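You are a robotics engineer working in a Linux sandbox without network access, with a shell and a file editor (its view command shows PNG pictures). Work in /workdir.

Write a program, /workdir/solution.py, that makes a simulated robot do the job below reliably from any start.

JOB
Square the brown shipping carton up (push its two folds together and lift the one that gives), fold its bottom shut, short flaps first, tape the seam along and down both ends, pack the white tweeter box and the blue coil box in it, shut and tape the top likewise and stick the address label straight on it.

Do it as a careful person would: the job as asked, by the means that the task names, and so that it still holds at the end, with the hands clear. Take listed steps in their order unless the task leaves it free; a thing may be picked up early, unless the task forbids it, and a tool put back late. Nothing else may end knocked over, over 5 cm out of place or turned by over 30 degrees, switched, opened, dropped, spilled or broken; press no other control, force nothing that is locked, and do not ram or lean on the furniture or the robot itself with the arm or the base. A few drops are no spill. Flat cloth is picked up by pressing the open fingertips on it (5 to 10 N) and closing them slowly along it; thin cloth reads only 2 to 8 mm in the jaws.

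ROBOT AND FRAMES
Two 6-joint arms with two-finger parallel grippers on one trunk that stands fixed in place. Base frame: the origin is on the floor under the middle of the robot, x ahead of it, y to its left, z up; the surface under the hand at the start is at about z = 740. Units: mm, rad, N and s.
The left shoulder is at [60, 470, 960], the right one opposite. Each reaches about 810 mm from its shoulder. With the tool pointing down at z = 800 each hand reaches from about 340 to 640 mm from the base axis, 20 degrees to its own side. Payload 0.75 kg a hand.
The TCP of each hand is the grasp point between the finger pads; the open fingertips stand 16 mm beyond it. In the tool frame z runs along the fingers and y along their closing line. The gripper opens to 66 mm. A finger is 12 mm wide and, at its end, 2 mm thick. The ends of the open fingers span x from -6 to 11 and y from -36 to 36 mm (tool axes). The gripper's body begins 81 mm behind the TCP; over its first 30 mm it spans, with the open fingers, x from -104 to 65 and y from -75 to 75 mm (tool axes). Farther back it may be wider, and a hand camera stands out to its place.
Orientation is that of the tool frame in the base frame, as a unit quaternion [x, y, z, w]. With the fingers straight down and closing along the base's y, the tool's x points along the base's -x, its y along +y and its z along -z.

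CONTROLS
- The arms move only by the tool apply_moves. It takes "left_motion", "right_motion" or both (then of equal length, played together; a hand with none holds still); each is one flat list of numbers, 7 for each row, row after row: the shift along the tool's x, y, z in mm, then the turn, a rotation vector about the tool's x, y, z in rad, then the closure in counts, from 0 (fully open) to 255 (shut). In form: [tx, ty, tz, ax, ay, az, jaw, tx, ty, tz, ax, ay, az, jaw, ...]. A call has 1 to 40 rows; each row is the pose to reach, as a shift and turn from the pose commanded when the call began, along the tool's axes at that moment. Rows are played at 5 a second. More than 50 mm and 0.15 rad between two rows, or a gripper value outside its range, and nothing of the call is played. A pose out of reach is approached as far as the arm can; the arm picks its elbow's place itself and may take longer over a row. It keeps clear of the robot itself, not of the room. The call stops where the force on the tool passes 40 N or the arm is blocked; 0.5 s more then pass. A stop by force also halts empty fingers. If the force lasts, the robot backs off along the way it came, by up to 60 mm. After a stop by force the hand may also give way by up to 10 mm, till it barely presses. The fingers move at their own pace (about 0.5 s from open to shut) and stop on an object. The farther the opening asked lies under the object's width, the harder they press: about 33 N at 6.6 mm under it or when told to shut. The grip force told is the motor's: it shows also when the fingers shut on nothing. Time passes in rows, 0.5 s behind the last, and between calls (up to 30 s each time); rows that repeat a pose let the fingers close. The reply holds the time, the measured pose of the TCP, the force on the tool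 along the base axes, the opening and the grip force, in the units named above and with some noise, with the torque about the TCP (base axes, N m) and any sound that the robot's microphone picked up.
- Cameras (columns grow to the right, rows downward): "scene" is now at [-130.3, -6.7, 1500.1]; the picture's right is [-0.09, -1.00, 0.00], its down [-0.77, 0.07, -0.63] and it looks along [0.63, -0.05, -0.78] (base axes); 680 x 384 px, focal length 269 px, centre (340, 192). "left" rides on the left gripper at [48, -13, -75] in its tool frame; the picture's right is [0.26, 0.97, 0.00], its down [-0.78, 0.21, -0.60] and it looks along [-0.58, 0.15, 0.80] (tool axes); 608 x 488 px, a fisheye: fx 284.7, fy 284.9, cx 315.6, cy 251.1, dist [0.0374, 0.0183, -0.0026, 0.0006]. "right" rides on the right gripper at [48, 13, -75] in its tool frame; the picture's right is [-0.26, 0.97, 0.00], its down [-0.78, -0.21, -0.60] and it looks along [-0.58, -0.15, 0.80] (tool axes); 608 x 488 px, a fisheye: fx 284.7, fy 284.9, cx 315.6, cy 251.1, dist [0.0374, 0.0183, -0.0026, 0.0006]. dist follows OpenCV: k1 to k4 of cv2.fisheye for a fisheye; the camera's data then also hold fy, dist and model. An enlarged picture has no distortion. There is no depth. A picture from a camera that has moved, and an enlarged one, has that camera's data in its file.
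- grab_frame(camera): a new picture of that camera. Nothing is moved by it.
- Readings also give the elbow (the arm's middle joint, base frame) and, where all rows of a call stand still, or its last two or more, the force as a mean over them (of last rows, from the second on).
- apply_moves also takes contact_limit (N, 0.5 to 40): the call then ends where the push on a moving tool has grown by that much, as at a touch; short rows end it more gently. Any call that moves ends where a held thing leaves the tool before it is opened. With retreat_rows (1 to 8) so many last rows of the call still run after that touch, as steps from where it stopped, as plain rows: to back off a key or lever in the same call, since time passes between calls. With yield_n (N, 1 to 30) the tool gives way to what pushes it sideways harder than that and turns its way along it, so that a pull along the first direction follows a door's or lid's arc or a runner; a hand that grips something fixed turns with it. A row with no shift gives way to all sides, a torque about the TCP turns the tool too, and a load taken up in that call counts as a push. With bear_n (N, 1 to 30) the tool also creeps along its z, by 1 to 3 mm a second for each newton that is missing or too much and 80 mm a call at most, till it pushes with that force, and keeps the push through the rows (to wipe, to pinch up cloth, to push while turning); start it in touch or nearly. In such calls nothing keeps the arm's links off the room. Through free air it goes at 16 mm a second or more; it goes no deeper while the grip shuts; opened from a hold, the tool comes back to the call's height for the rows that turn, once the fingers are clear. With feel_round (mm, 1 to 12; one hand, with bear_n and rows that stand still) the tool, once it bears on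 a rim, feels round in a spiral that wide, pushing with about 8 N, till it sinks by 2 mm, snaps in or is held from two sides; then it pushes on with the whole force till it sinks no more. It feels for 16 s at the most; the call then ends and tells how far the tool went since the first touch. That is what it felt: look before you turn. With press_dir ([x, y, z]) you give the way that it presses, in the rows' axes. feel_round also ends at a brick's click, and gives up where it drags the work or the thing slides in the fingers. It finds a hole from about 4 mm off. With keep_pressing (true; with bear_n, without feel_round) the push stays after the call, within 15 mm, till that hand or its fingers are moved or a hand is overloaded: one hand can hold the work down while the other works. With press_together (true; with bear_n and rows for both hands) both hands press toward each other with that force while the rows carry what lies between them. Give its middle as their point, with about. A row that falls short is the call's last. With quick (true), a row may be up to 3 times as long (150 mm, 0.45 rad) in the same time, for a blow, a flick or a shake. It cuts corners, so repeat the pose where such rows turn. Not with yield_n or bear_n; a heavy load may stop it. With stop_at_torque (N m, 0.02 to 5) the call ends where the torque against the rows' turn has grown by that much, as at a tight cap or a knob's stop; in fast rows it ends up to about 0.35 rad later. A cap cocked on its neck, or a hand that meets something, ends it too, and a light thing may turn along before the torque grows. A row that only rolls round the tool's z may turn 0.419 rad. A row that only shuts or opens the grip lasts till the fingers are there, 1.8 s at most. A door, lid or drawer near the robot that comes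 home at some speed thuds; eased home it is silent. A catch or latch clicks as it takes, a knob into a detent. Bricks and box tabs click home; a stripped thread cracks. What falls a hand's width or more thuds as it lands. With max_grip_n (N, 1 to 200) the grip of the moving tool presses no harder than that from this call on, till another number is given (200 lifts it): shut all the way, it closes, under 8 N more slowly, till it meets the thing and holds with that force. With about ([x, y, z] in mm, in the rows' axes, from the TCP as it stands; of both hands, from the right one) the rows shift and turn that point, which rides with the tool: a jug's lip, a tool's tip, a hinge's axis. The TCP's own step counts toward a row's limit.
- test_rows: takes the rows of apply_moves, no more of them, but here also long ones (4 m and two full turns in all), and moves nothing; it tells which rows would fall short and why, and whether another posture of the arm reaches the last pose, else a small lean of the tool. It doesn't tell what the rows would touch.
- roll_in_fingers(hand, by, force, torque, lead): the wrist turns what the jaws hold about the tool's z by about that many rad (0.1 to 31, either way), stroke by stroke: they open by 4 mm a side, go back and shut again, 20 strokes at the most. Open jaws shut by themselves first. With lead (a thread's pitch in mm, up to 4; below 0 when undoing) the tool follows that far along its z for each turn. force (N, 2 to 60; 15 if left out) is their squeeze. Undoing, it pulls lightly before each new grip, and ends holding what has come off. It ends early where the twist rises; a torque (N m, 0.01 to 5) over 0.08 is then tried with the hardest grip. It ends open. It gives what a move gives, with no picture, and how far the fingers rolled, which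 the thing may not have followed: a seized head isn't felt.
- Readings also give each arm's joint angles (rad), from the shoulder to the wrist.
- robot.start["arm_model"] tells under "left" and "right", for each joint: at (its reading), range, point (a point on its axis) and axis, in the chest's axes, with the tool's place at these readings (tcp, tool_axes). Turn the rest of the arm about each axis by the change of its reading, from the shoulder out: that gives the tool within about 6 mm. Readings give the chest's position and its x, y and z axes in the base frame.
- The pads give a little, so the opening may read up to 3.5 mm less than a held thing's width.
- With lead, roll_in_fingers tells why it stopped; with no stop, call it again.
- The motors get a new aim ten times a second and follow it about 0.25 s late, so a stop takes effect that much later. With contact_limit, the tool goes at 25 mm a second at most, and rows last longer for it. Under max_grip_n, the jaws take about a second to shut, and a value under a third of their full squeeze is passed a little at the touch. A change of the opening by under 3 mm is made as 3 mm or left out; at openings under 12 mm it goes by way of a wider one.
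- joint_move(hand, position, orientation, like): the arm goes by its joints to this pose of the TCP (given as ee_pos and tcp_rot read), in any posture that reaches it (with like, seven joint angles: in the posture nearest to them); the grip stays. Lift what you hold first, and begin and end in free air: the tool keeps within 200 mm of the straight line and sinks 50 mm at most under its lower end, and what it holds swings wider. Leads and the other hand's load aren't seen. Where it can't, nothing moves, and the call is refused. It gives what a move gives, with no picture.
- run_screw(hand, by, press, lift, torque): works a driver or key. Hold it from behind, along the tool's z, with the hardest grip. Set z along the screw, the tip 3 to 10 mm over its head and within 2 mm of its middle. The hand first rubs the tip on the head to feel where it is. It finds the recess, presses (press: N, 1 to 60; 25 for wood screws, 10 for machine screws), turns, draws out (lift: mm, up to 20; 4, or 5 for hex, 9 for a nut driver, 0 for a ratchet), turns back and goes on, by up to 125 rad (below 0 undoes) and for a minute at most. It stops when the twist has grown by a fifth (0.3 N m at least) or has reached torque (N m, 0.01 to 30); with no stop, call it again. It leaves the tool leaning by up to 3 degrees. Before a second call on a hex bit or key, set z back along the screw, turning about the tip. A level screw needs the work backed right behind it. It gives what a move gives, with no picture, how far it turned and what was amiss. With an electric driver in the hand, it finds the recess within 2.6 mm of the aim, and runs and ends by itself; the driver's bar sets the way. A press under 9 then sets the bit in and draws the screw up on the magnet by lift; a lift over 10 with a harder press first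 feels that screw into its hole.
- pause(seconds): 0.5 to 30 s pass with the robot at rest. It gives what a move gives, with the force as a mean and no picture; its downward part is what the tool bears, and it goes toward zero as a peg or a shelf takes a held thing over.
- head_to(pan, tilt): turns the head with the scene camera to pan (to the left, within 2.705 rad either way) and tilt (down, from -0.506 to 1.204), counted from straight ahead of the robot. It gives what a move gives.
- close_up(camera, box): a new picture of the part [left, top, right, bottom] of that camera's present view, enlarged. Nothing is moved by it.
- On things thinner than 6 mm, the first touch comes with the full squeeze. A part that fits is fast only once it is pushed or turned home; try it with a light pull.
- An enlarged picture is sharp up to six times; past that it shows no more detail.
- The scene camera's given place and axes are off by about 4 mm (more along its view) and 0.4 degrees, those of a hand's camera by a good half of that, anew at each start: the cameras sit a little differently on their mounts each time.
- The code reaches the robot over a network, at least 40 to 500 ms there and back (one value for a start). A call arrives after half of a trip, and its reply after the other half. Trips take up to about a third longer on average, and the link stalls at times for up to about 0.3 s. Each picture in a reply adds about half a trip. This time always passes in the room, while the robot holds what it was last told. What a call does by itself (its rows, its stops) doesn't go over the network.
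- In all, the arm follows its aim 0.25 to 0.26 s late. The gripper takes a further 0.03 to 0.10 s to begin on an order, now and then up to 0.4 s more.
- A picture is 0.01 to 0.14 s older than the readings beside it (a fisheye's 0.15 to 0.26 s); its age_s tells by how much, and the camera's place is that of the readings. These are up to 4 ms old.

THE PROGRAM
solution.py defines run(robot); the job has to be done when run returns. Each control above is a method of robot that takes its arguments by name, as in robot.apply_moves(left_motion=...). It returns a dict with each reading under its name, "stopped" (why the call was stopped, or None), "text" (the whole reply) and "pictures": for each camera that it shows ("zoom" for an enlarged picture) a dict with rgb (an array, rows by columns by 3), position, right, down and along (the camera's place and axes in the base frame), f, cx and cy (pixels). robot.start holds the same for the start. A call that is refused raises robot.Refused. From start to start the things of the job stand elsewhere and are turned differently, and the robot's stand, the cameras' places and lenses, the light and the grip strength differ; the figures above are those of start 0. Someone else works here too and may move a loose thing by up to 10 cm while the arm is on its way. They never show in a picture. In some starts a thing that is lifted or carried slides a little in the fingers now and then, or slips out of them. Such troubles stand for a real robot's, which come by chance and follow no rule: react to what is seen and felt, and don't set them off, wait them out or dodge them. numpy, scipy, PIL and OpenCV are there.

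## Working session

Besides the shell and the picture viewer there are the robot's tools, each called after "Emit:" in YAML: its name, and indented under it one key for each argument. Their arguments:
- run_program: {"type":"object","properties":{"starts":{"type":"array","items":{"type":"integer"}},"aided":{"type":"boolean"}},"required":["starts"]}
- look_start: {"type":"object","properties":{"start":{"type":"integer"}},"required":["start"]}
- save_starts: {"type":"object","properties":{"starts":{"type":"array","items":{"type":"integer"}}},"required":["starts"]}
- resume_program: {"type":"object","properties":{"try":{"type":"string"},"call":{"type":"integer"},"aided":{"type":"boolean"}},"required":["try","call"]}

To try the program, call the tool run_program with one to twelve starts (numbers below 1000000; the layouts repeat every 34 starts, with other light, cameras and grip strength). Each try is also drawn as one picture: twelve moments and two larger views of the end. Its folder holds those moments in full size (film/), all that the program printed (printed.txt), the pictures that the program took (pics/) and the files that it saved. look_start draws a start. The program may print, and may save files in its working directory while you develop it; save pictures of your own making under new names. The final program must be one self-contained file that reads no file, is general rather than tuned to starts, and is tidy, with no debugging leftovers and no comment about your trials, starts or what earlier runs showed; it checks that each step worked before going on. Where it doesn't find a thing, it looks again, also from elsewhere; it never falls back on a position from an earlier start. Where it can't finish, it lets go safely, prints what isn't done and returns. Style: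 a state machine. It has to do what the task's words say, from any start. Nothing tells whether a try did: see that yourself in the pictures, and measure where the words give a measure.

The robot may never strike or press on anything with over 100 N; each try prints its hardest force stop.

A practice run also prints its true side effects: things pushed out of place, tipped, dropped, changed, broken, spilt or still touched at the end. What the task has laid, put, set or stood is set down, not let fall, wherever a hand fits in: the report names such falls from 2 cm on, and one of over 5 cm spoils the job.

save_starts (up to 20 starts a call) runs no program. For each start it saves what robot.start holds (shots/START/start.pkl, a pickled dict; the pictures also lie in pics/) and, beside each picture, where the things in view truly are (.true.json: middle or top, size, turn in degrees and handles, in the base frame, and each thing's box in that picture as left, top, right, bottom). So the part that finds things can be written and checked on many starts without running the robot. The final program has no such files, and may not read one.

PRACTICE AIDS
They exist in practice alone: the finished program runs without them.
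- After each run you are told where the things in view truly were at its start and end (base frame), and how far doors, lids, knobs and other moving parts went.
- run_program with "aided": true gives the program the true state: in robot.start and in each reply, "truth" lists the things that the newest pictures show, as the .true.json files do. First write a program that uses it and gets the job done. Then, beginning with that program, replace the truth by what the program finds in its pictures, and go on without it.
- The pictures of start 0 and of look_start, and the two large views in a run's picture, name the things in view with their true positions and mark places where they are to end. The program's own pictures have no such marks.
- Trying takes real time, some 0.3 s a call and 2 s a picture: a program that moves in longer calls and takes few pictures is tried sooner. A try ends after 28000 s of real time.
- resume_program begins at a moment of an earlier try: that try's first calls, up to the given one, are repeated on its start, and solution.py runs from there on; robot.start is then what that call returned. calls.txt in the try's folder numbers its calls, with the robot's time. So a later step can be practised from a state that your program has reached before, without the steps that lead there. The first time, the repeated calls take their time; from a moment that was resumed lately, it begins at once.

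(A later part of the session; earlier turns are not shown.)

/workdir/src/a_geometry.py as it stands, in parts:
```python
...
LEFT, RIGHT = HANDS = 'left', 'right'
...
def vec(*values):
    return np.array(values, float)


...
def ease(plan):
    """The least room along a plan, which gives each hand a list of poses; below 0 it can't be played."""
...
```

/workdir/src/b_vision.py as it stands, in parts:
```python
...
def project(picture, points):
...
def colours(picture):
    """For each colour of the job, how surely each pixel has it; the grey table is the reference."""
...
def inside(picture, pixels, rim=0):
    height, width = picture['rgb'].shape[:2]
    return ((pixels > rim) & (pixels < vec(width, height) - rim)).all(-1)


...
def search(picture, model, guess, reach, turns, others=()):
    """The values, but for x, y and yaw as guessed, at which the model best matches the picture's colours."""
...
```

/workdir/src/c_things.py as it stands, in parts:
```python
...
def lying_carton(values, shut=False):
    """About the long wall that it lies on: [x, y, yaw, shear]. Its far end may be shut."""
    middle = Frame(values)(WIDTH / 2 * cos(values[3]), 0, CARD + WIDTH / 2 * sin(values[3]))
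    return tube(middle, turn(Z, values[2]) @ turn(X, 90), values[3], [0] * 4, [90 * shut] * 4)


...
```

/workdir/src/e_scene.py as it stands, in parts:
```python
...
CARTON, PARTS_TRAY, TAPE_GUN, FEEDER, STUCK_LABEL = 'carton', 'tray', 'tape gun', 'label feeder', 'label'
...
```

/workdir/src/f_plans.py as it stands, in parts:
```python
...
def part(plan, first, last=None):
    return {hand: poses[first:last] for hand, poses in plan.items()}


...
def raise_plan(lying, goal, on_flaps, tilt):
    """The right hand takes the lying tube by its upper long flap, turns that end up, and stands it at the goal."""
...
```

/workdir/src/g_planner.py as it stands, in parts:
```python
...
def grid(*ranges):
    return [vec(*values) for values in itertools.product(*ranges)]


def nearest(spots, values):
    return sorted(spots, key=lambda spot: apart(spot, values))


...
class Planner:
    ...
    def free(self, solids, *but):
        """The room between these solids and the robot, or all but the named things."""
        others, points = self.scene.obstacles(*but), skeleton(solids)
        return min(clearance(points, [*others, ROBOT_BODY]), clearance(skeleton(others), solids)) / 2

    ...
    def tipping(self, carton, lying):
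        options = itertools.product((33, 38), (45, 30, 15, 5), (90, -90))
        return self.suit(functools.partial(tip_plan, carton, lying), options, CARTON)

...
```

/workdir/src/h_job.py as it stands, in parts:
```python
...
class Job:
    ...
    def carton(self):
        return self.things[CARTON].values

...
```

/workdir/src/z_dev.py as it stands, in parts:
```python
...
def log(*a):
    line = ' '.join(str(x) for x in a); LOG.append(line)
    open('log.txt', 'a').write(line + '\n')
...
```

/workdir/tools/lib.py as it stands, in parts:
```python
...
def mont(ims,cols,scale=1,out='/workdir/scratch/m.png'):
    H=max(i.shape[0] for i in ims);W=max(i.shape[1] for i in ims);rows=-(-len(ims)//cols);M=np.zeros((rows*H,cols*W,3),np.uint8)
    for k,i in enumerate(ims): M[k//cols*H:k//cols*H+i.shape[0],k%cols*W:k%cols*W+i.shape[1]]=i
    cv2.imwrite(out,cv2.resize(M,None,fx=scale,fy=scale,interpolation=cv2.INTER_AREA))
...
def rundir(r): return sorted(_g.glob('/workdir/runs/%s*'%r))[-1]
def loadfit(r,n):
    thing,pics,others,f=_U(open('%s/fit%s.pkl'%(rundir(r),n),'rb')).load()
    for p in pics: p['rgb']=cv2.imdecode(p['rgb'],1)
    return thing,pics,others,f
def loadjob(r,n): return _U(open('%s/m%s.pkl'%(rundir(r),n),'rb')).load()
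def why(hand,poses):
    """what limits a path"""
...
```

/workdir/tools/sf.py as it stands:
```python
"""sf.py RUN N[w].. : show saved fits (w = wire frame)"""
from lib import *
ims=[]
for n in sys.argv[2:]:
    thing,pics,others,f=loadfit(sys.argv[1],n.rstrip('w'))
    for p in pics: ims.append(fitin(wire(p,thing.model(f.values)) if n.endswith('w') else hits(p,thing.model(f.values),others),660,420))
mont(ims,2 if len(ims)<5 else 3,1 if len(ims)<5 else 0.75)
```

```bash
cd /workdir; sed -n '/STATE lay_out 76/,/STATE fold_short/p' runs/101_start3/log.txt | cut -c1-170; sed -n '/STATE take_gun 250/,/STATE hold/p' runs/101_start3/log.txt | cut -c1-170
```

```text
STATE lay_out 76 t=0
  see 77 carton 431,-357,-69 0.74/164  C 409,-287,742 y-69 t0 I 367,-303,818
  see 78 carton 432,-358,-69 0.69/154  C 409,-287,742 y-69 t0 I 367,-303,818
  m 79 r 434,-357,834 lag 2,1,4 g0 F-2,-0,4
  see 81 carton 433,-360,-69 0.74/198 bw=178 lw=2 C 409,-287,742 y-69 t0 I 367,-303,818
  m 82 r 435,-359,766 lag 2,1,4 g0 F3,0,5
  adv 88 18.0 r 435,-358,754 lag 2,2,10
  m 89 r 403,-316,755 lag 11,-3,11 g0 F13,-1,-1
  m 90 r 391,-314,822 lag -0,-1,1 g0 F0,-0,-9
  see 91 carton 397,-312,-70 0.78/145 bw=178 lw=2 C 376,-243,742 y-69 t0 I 334,-258,818
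  see 92 carton 397,-312,-70 0.77/144 bw=178 lw=2 C 376,-243,742 y-69 t0 I 334,-258,818
STATE lay_out 92 t=0
  see 93 carton 397,-312,-70 0.76/141 bw=178 lw=2 C 376,-243,742 y-69 t0 I 334,-258,818
  see 94 carton 397,-312,-70 0.78/145 bw=178 lw=2 C 376,-243,742 y-69 t0 I 334,-258,818
  m 95 l 342,-161,827 lag 1,0,-3 g0 F-8,20,3
  m 96 r 405,-329,833 lag 1,1,3 g0 F-3,1,-8
  see 99 carton 397,-311,-70 0.80/236 bw=178 lw=2 C 376,-243,742 y-69 t0 I 334,-258,818
  m 100 l 342,-159,759 lag -0,2,-3 g0 F-9,22,6 r 406,-330,766 lag 2,0,4 g0 F2,1,4
  adv 108 24.0 l 344,-165,748 lag 1,-3,10
  adv 114 18.0 r 406,-330,754 lag 1,-0,10
  m 115 l 379,-129,749 lag -4,-7,11 g0 F7,-18,-5 r 422,-303,754 lag 7,-4,10 g0 F-12,-10,17
  m 116 l 383,-121,814 lag -0,1,-2 g0 F-1,0,-8 r 415,-301,822 lag 0,-2,0 g0 F-1,-1,-10
  see 117 carton 413,-287,-76 0.68/87 bw=178 lw=2 C 399,-215,742 y-75 t0 I 356,-227,818
STATE push_open 117 t=0
  see 118 carton 413,-287,-76 0.67/87 bw=178 lw=2 C 399,-215,742 y-75 t0 I 356,-227,818
  m 119 l 360,-84,830 lag -1,0,-0 g0 F10,-16,-5
  m 120 r 455,-441,840 lag 2,4,2 g66 F-13,2,2
  see 123 carton 413,-286,-76 0.81/263 bw=178 lw=2 C 399,-215,742 y-75 t0 I 356,-227,818
  m 124 l 364,-98,748 lag -1,1,-1 g0 F-9,13,7 r 457,-444,759 lag 3,0,2 g66 F4,-1,5
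  m 125 r 454,-444,758 lag 0,0,1 g66 F5,-1,4
  m 126 l 365,-99,749 lag -0,-1,0 g0 F-11,16,5
  adv 131 15.0 l 364,-101,741 lag -1,-3,7
  adv 136 15.0 r 453,-444,749 lag -1,0,7
  m 137 r 453,-443,757 lag -1,1,1 g66 F8,-0,-9
  m 138 r 455,-444,758 lag 1,-0,2 g66 F-12,1,2
  m 139 r 455,-444,757 lag 1,0,1 g66 F-3,1,4
  m 140 r 452,-434,755 lag 1,-1,-1 g66 F13,-2,-5
  adv 148 24.0 r 453,-429,759 lag 8,-19,3
  m 149 r 451,-427,786 lag 7,-24,3 g66 F10,-20,-7
  m 150 r 418,-302,902 lag 3,-10,1 g66 F2,-6,-6
  see 151 carton 393,-212,-75,85 0.81/86 bw=94 lw=86 C 399,-211,745 y-75 t1 I 356,-224,821
STATE overbend 151 t=0
  adv 154 9.0 r 421,-301,901 lag 6,-9,10
  m 155 l 362,-87,741 lag 0,2,-1 g0 F12,-15,-10
  m 156 l 238,231,1023 lag -2,1,-1 g0 F6,-11,2
  m 157 r 388,-187,860 lag 3,-6,6 g66 F-12,-13,14
  m 161 r 416,-295,970 lag 1,-1,-1 g66 F3,3,-7
  see 162 carton 398,-214,-74,93 0.98/141 bw=87 lw=93 rw=93 C 402,-215,742 y-74 t0 I 359,-227,818
STATE stand_up 162 t=0
  see 163 carton 398,-215,-74,93 0.97/139 bw=87 lw=93 rw=93 C 402,-215,742 y-74 t0 I 359,-227,818
  m 164 r 268,-250,961 lag 1,-3,-2 g66 F5,13,-0
  see 166 carton 398,-214,-75,93 0.74/153 bw=87 lw=93 rw=93 C 402,-215,742 y-74 t0 I 359,-227,818
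  m 167 r 263,-251,893 lag 3,-2,0 g66 F2,0,6
  m 168 r 261,-249,892 lag 1,-1,-1 g66 F0,-4,3
  m 169 r 312,-239,891 lag -0,-5,-2 g66 F-8,-8,2
  m 170 r 310,-234,920 lag 1,1,4 g7 F3,-1,-4
  m 171 r 310,-234,919 lag -1,-0,-0 g19 F5,6,-6
  m 172 r 283,-243,964 lag -1,-1,-5 g19 F3,1,-11
STATE stand_up 172 t=443
  see 173 carton 381,-225,-77,94 0.80/55 bb=-13 bw=90 lw=90 rw=90 C 356,-224,769 y-77 t13 I 331,-229,854
  m 174 r 249,-251,962 lag 1,-0,-1 g66 F4,12,-1
  see 176 carton 353,-223,-78,91 0.74/150 bb=-13 bw=90 lw=90 rw=90 C 357,-223,742 y-77 t0 I 313,-233,818
  m 177 r 222,-250,962 lag 1,-0,-1 g66 F3,10,-2
  see 179 carton 353,-223,-78,90 0.87/186 bb=-13 bw=90 lw=90 rw=90 C 357,-223,742 y-77 t0 I 313,-233,818
  m 180 r 216,-255,893 lag 3,-3,-0 g66 F-0,1,8
  m 181 r 214,-253,893 lag 1,-1,-0 g66 F1,2,6
  m 182 r 211,-251,891 lag -1,0,-2 g66 F-2,7,-3
  m 183 r 213,-255,892 lag 0,-3,-1 g66 F-1,3,-9
  m 184 r 267,-242,893 lag 1,-2,-0 g66 F-6,-9,1
  m 185 r 264,-242,918 lag 1,-1,3 g3 F2,1,-7
  m 186 r 425,-170,998 lag 2,3,4 g2 F18,14,4
  adv 201 60 r 429,-170,949 lag 6,3,15
  m 202 r 429,-170,951 lag 6,3,17 g30 F3,2,1
  m 203 r 423,-170,1012 lag -0,3,3 g30 F-11,-10,-8
  m 205 r 303,-740,1044 lag 3,-0,0 g30 F11,-12,5
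STATE fold_short 205 t=504
STATE take_gun 250 t=593
  see 251 tape g 302,-671,5 0.73/44 
  m 252 r 303,-667,837 lag 0,4,-3 g66 F-1,2,4
  see 254 tape g 304,-675,7 0.55/66 
  m 255 r 300,-738,1040 lag -0,1,-4 g66 F2,0,-7
  see 256 tape g 303,-671,6 0.73/43 
  m 257 r 302,-668,838 lag -1,3,-2 g66 F0,-2,6
  see 259 tape g 304,-675,7 0.56/66 
  m 260 r 301,-740,1040 lag 1,0,-4 g66 F2,-1,-8
  see 261 tape g 303,-671,6 0.73/43 
  m 262 r 303,-670,840 lag 0,1,0 g66 F1,-2,6
  see 264 tape g 303,-674,7 0.58/68 
  m 265 r 299,-739,1043 lag -1,1,-1 g66 F-0,1,-8
  see 266 tape g 302,-671,6 0.71/42 
  m 267 r 303,-670,839 lag 0,1,-1 g66 F2,-3,6
  see 269 tape g 304,-674,7 0.57/66 
  m 270 r 299,-742,1041 lag -1,-2,-3 g66 F1,0,-8
  see 271 tape g 302,-671,5 0.73/43 
  m 272 l 351,-97,937 lag 2,-3,17 g60 F-2,3,-4
  m 273 l 350,-68,979 lag -0,-1,9 g60 F11,-16,-0
STATE hold_flaps 273 t=643
```

```bash
cd /workdir; grep -h "see .* tape g" runs/101_start{0,9,22}/log.txt | cut -c1-60 | tr '\n' ';'; echo; cat runs/101_start*/log.txt | grep -h "  see" | awk '{for(i=1;i<=NF;i++) if($i ~ /^[01]\.[0-9][0-9]\//){split($i,a,"/"); if(a[1]<0.68) print $2,$3,$i}}' | tr '\n' ';'; python3 tools/sf.py 101_start3 254 117
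```

```text
  see 17 tape g 350,-681,-0 0.75/45 ;  see 276 tape g 339,-677,-0 0.80/47 ;  see 279 tape g 340,-679,0 0.68/80 ;  see 369 tape g 343,-673,1 0.75/45 ;  see 372 tape g 343,-674,1 0.75/89 ;  see 17 tape g 335,-655,9 0.75/45 ;  see 202 tape g 331,-658,10 0.77/47 ;  see 205 tape g 332,-660,10 0.57/68 ;  see 207 tape g 331,-658,10 0.75/45 ;  see 210 tape g 330,-659,10 0.60/71 ;  see 315 tape g 335,-655,10 0.73/43 ;  see 318 tape g 335,-657,11 0.70/84 ;  see 17 tape g 331,-686,3 0.68/40 ;  see 209 tape g 330,-680,4 0.72/44 ;  see 212 tape g 330,-680,4 0.73/87 ;  see 319 tape g 334,-678,4 0.74/43 ;  see 322 tape g 334,-678,4 0.68/65 ;  see 510 tape g 334,-679,4 0.73/43 ;  see 513 tape g 334,-679,5 0.72/83 ;  see 620 tape g 337,-678,4 0.75/43 ;  see 623 tape g 337,-678,4 0.72/68 ;
418 white 0.64/45;62 tray 0.67/51;118 carton 0.67/87;254 tape 0.55/66;259 tape 0.56/66;264 tape 0.58/68;269 tape 0.57/66;278 carton 0.67/141;299 tape 0.57/65;304 tape 0.58/68;309 tape 0.57/65;314 tape 0.58/68;14 carton 0.64/141;74 white 0.29/12;76 carton 0.65/143;77 carton 0.65/142;97 carton 0.67/240;205 tape 0.57/68;210 tape 0.60/71;249 carton 0.65/248;266 carton 0.67/136;413 white 0.31/13;415 white 0.31/13;417 white 0.00/0;418 white 0.33/16;
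```

View /workdir/scratch/m.png

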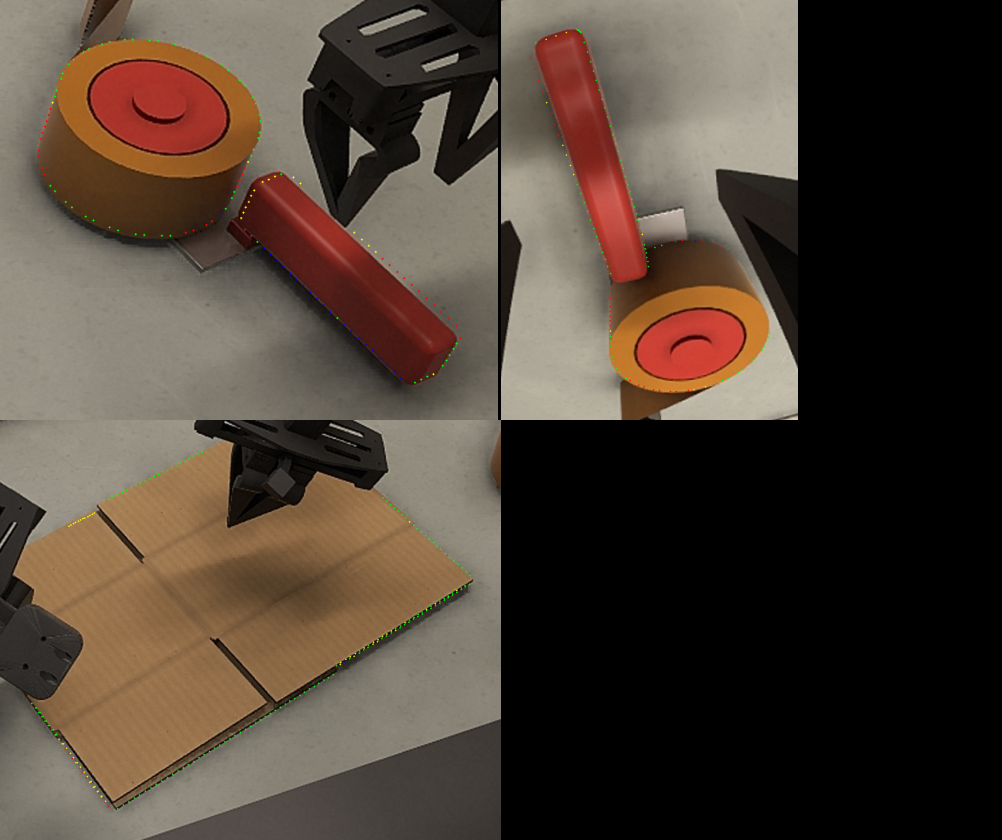

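```bash
cd /workdir; sed -n '/STATE lay_over/,$p' runs/101_start9/log.txt | cut -c1-170; python3 tools/sf.py 101_start9 74 413 415 418
```

```text
STATE lay_over 348 t=0
  see 349 carton 349,-172,-92,88,89,90,89,83 0.93/137 bb=90 bw=92 fb=90 lb=90 lw=88 rb=90 rw=88 C 422,-175,866 y88 t90 I 345,-172,911
  see 350 carton 349,-172,-92,88,89,90,89,82 0.93/137 bb=90 bw=92 fb=90 lb=90 lw=88 rb=90 rw=88 C 422,-175,866 y88 t90 I 345,-172,911
  m 351 l 293,-31,945 lag -0,1,3 g0 F-1,-0,5
  m 352 r 281,-306,942 lag -1,1,-0 g0 F7,2,0
  see 355 carton 349,-173,-93,87,89,90,90,91 0.84/259 bb=90 bw=92 fb=90 lb=90 lw=88 rb=90 rw=88 C 422,-175,866 y88 t90 I 345,-172,911
  m 356 l 294,-42,871 lag 1,1,-1 g0 F-2,10,5 r 284,-296,873 lag 2,1,1 g0 F1,-2,8
  m 357 r 282,-298,871 lag -1,-1,-1 g0 F4,-0,3
  m 358 r 281,-298,871 lag -1,-1,-1 g0 F9,2,-2
  m 359 r 281,-298,871 lag -1,-0,-1 g0 F8,2,-5
  adv 366 17.5 l 299,-54,874 lag 6,6,2 r 288,-286,873 lag 5,-6,1
  m 368 l 405,-47,940 lag -1,-0,3 g0 F0,-2,-8 r 406,-315,937 lag -0,-0,1 g0 F-1,1,-8
  m 369 l 240,231,1026 lag 0,1,2 g0 F9,-10,3
  m 370 r 296,-740,1040 lag -4,-0,-4 g0 F3,-2,-6
STATE stand_up2 370 t=871
  see 371 carton 404,-188,-90,93 1.00/135 bb=90 bw=92 fb=90 lb=90 lw=88 rb=90 rw=88 C 399,-183,742 y90 t0 I 444,-183,818
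  m 373 r 272,-182,966 lag 2,2,3 g66 F2,11,-2
  see 375 carton 403,-182,-91,91 0.78/155 bb=90 bw=92 fb=90 lb=90 lw=88 rb=90 rw=88 C 399,-183,742 y90 t0 I 444,-183,818
  m 376 r 263,-176,896 lag 3,2,3 g66 F1,3,6
  m 377 r 261,-177,893 lag 0,2,0 g66 F1,8,-3
  m 378 r 259,-178,892 lag -1,1,-1 g66 F3,8,-5
  m 379 r 259,-179,892 lag -1,-0,-1 g66 F-1,9,-6
  m 380 r 317,-174,897 lag 2,5,4 g66 F-4,-4,2
  m 381 r 314,-177,921 lag 3,2,6 g3 F2,-0,-8
  m 382 r 422,-283,928 lag 2,2,8 g2 F4,2,4
  adv 394 48 r 425,-282,887 lag 6,2,15
  m 395 r 422,-284,876 lag 2,0,4 g30 F2,-0,5
  m 396 r 420,-284,955 lag 1,1,7 g30 F2,0,-7
  m 397 r 300,-742,1045 lag -0,-2,1 g30 F8,-7,1
STATE pack2 397 t=926
  see 398 carton 341,-292,-88,92,-1,-0,1,-13 0.98/207 bb=90 bt=-11 bw=92 fb=90 lb=90 lw=88 rb=90 rw=88 C 262,-294,792 y92 t90 I 339,-292,748
  see 399 tray 355,89,70 0.85/63 
  see 400 tray 355,89,71 0.89/66 
  m 401 l 385,171,831 lag -0,-4,1 g17 F-9,7,2
  see 403 tray 356,89,70 0.87/98 
  m 404 l 386,173,766 lag 1,-2,1 g17 F1,-1,6
  m 405 l 385,174,765 lag -0,-1,-0 g17 F3,-2,5
  m 406 l 386,174,748 lag -0,-0,1 g17 F1,0,5
  m 407 l 386,175,747 lag 0,0,-0 g5 F-6,5,6
  m 408 l 386,44,747 lag 0,4,-0 g5 F-12,17,4
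  m 409 l 386,41,748 lag 0,1,1 g17 F-11,13,4
  m 410 l 385,39,831 lag -0,-1,1 g18 F-0,1,-9
  m 411 l 239,231,1024 lag -1,1,0 g18 F9,-10,3
  see 412 tray 355,-43,70 0.91/69 
  see 413 white 337,-74,252 0.31/13 
  see 414 blue 370,2,73 1.00/44 
  see 415 white 337,-75,252 0.31/13 
  see 417 white 266,-198,256 0.00/0 
  see 418 white 627,-444,251 0.33/16 
STATE pack2 418 t=0
  see 419 carton 341,-292,-88,92,-0,-0,1,-13 0.98/203 lw=88 C 262,-294,792 y92 t90 I 339,-292,748
  see 420 tray 354,-43,70 0.91/69 
```

View /workdir/scratch/m.png

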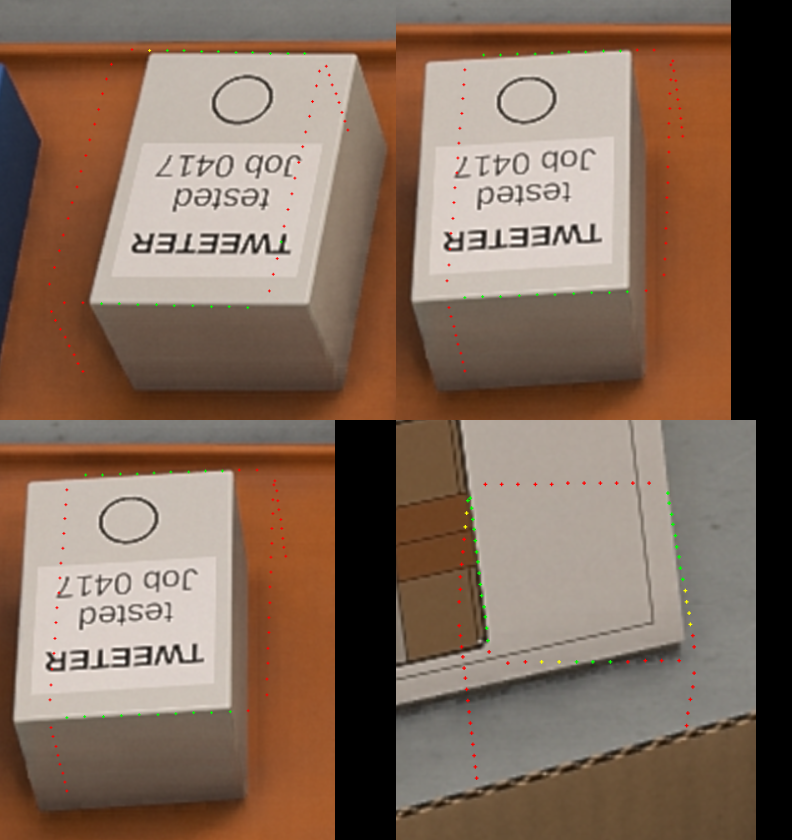

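```bash
cd /workdir; cat > scratch/t27.py <<'E'
import sys;sys.path.insert(0,'/workdir/tools')
from lib import *
import glob
thing,pics,others,f=loadfit('101_start9',413)
p=pics[0];print(search(p,thing.model,thing.values,30,range(-30,31,6),others),thing.values)
M=colours(p)
mont([p['rgb'][:,:,::-1]]+[cv2.cvtColor((M[k].astype(np.float32)*255).astype(np.uint8),cv2.COLOR_GRAY2BGR) for k in ('white','bright','orange','card','dark')],3,0.6)
for r in ('101_start9','101_start22'):
  out=[]
  for fn in sorted(glob.glob(rundir(r)+'/fit*.pkl'),key=lambda s:int(s.split('fit')[1][:-4]))[::4]:
    t,P,o,f=loadfit(r,fn.split('fit')[1][:-4]);im=P[0]['rgb'].astype(np.float32)
    rr,g,b=np.moveaxis(np.log(im+4),2,0);warm,green,light=rr-b,g-(rr+b)/2,im.max(2);grey=(np.abs(warm)<.22)&(np.abs(green)<.1)&(light>90)
    px=project(P[0],vec(480,-120,740))[0].astype(int);ok=inside(P[0],px,4)
    out.append('%.0f/%.2f/%s'%(np.median(light[grey]),np.median(warm[grey]),int(light[px[1]-2:px[1]+3,px[0]-2:px[0]+3].mean()) if ok else '-'))
  print(r,*out)
E
python3 scratch/t27.py
```

```text
[ 331.4 -107.9  272.1] [338.9 -77.9 248.1]
101_start9 130/0.05/- 124/0.05/- 120/0.05/- 117/0.06/- 128/0.05/128 123/0.06/148 132/0.06/65 128/0.05/35 128/0.06/- 126/0.06/151 123/0.06/105 120/0.06/152 126/0.06/- 123/0.06/155 133/0.06/142 125/0.05/- 122/0.06/- 121/0.06/-
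101_start22 153/-0.05/- 163/-0.04/- 153/-0.05/- 154/-0.05/- 161/-0.04/171 160/-0.04/59 164/-0.04/71 169/-0.04/27 172/-0.04/181 151/-0.04/181 161/-0.04/92 170/-0.04/192 171/-0.04/111 161/-0.04/191 152/-0.06/- 156/-0.05/- 165/-0.04/174 165/-0.04/174 153/-0.05/71 167/-0.04/48 172/-0.05/28 159/-0.05/142 159/-0.04/162 156/-0.05/178 167/-0.03/- 154/-0.05/181 156/-0.05/58 144/-0.06/-
```

View /workdir/scratch/m.png

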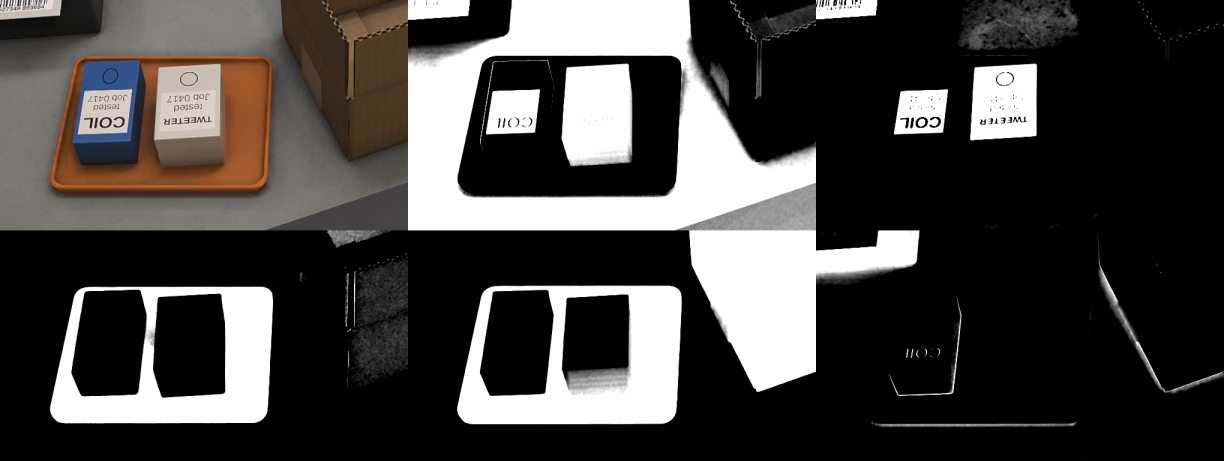

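```bash
cd /workdir; sed -n '/STATE hold_flaps/,/STATE take_gun/p' runs/101_start0/log.txt | grep -v "  m " | cut -c1-130; tail -6 runs/101_start0/log.txt; cat > scratch/t28.py <<'E'
import sys;sys.path.insert(0,'/workdir/tools')
from lib import *
job=loadjob('101_start0',403);pl=job.planner;c=job.carton[:3];print(c,job.scene.front,job.scene.back,{k:t.values[:3] for k,t in job.things.items()})
for ly in nearest(grid(range(340, 460, 20), range(-240, -150, 20), (-90, -100), [90]), c+vec(60,0,0))[:0]: pass
for ly in grid((380,400,420),(-200,-180),(-90,-100),[90]):
    r,plan=pl.tipping(c,ly)
    print(ly,'%.0f %.0f %.0f'%(pl.free(lying_carton(ly,True),CARTON),ease(part(raise_plan(ly,c,False,50),0,4)),r),why(LEFT,plan[LEFT]),why(RIGHT,plan[RIGHT]))
E
python3 scratch/t28.py
```

```text
STATE hold_flaps 309 t=0
  see 310 carton 355,-159,-284,87,90,90,96,90 0.71/109 bb=90 bt=2 bw=92 fb=90 lb=90 lw=88 rb=90 rw=88 C 282,-137,866 y-104 t90 I 3
  see 311 carton 355,-159,-284,87,90,90,96,90 0.70/108 bb=90 bt=2 bw=92 fb=90 lb=90 lw=88 rb=90 rw=88 C 282,-137,866 y-104 t90 I 3
  see 312 carton 355,-159,-284,87,90,90,96,90 0.71/109 bb=90 bt=2 bw=92 fb=90 lb=90 lw=88 rb=90 rw=88 C 282,-137,866 y-104 t90 I 3
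  see 317 carton 354,-160,-284,87,90,90,92,94 0.77/272 bb=90 bt=2 bw=92 fb=90 lb=90 lw=88 rb=90 rw=88 C 282,-137,866 y-104 t90 I 3
  adv 328 17.5 l 386,-49,862 lag 6,4,2 r 327,-271,858 lag -1,-5,-2
  see 331 carton 334,-191,-202,88,90,90,86,88 0.84/70 bb=90 bw=92 fb=90 lb=90 lw=88 rb=90 rw=88 C 307,-262,866 y-22 t90 I 335,-191
  see 332 carton 333,-191,-202,88,90,90,85,83 0.90/69 bb=90 bw=92 fb=90 lb=90 lw=88 rb=90 rw=88 C 307,-262,866 y-22 t90 I 335,-191
  see 338 carton 333,-192,-202,87,90,90,85,87 0.79/174 bb=90 bw=92 fb=90 lb=90 lw=88 rb=90 rw=88 C 307,-262,866 y-22 t90 I 335,-19
  adv 349 20.0 l 371,-118,859 lag 10,6,-1 r 305,-264,856 lag -1,-5,-4
  see 352 carton 338,-191,-102,88,90,90,85,93 0.75/98 bb=90 bw=92 fb=90 lb=90 lw=88 rb=90 rw=88 C 413,-210,866 y78 t90 I 338,-194,
  see 354 carton 338,-191,-102,88,90,90,85,95 0.73/85 bb=90 bw=92 fb=90 lb=90 lw=88 rb=90 rw=88 C 413,-210,866 y78 t90 I 338,-194,
  see 358 carton 338,-191,-102,88,90,90,89,91 0.75/183 bb=90 bw=92 fb=90 lb=90 lw=88 rb=90 rw=88 C 413,-210,866 y78 t90 I 338,-194
  adv 368 27.0 l 358,-116,921 lag 4,-1,15
STATE take_gun 368 t=824
STATE lay_over 402 t=0
  see 403 carton 339,-192,-102,88,90,90,89,92 0.92/151 bb=90 bw=92 fb=90 lb=90 lw=88 rb=90 rw=88 C 415,-210,866 y78 t90 I 340,-194,911
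STATE lay_over 403 t=0
  see 404 carton 339,-192,-102,88,90,90,89,93 0.92/152 bb=90 bw=92 fb=90 lb=90 lw=88 rb=90 rw=88 C 415,-210,866 y78 t90 I 340,-194,911
  m 405 l 241,231,1023 lag 1,1,-1 g48 F8,-12,4
  m 406 r 298,-739,1039 lag -2,0,-5 g66 F-9,10,-8
[ 338.6 -191.9 -101.9] 205.0 590.4769053010865 {'blue': array([376.1, 151.4,  89.4]), 'white': array([371.4,  61.5, -94.8]), 'tray': array([373.6, 106.6, -93.4]), 'carton': array([ 338.6, -191.9, -101.9]), 'label feeder': array([516.6,   9.4,  -7.6]), 'tape gun': array([ 339.5, -679.3,    0.5])}
[ 380. -200.  -90.   90.] 24 10 -6   1 q3lo@7  -6 rad@0
[ 380. -200. -100.   90.] 27 11 -47 -47 q3lo@8  -6 rad@0
[ 380. -180.  -90.   90.] 22 10 -6   2 q5lo@2  -6 rad@0
[ 380. -180. -100.   90.] 18 11 -16 -16 q3lo@7  -6 rad@0
[ 400. -200.  -90.   90.] 20 12 -11 -11 q3lo@7  -6 rad@0
[ 400. -200. -100.   90.] 26 12 -73 -73 q3lo@8  -6 rad@0
[ 400. -180.  -90.   90.] 15 12 -6   2 q5lo@2  -6 rad@0
[ 400. -180. -100.   90.] 16 12 -45 -45 q3lo@9  -6 rad@0
[ 420. -200.  -90.   90.] 19 14 -37 -37 q3lo@7  -6 rad@0
[ 420. -200. -100.   90.] 24 15 -76 -76 q3lo@8  -6 rad@0
[ 420. -180.  -90.   90.] 10 14 -9  -9 q3lo@7  -6 rad@0
[ 420. -180. -100.   90.] 15 15 -73 -73 q3lo@8  -6 rad@0
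```

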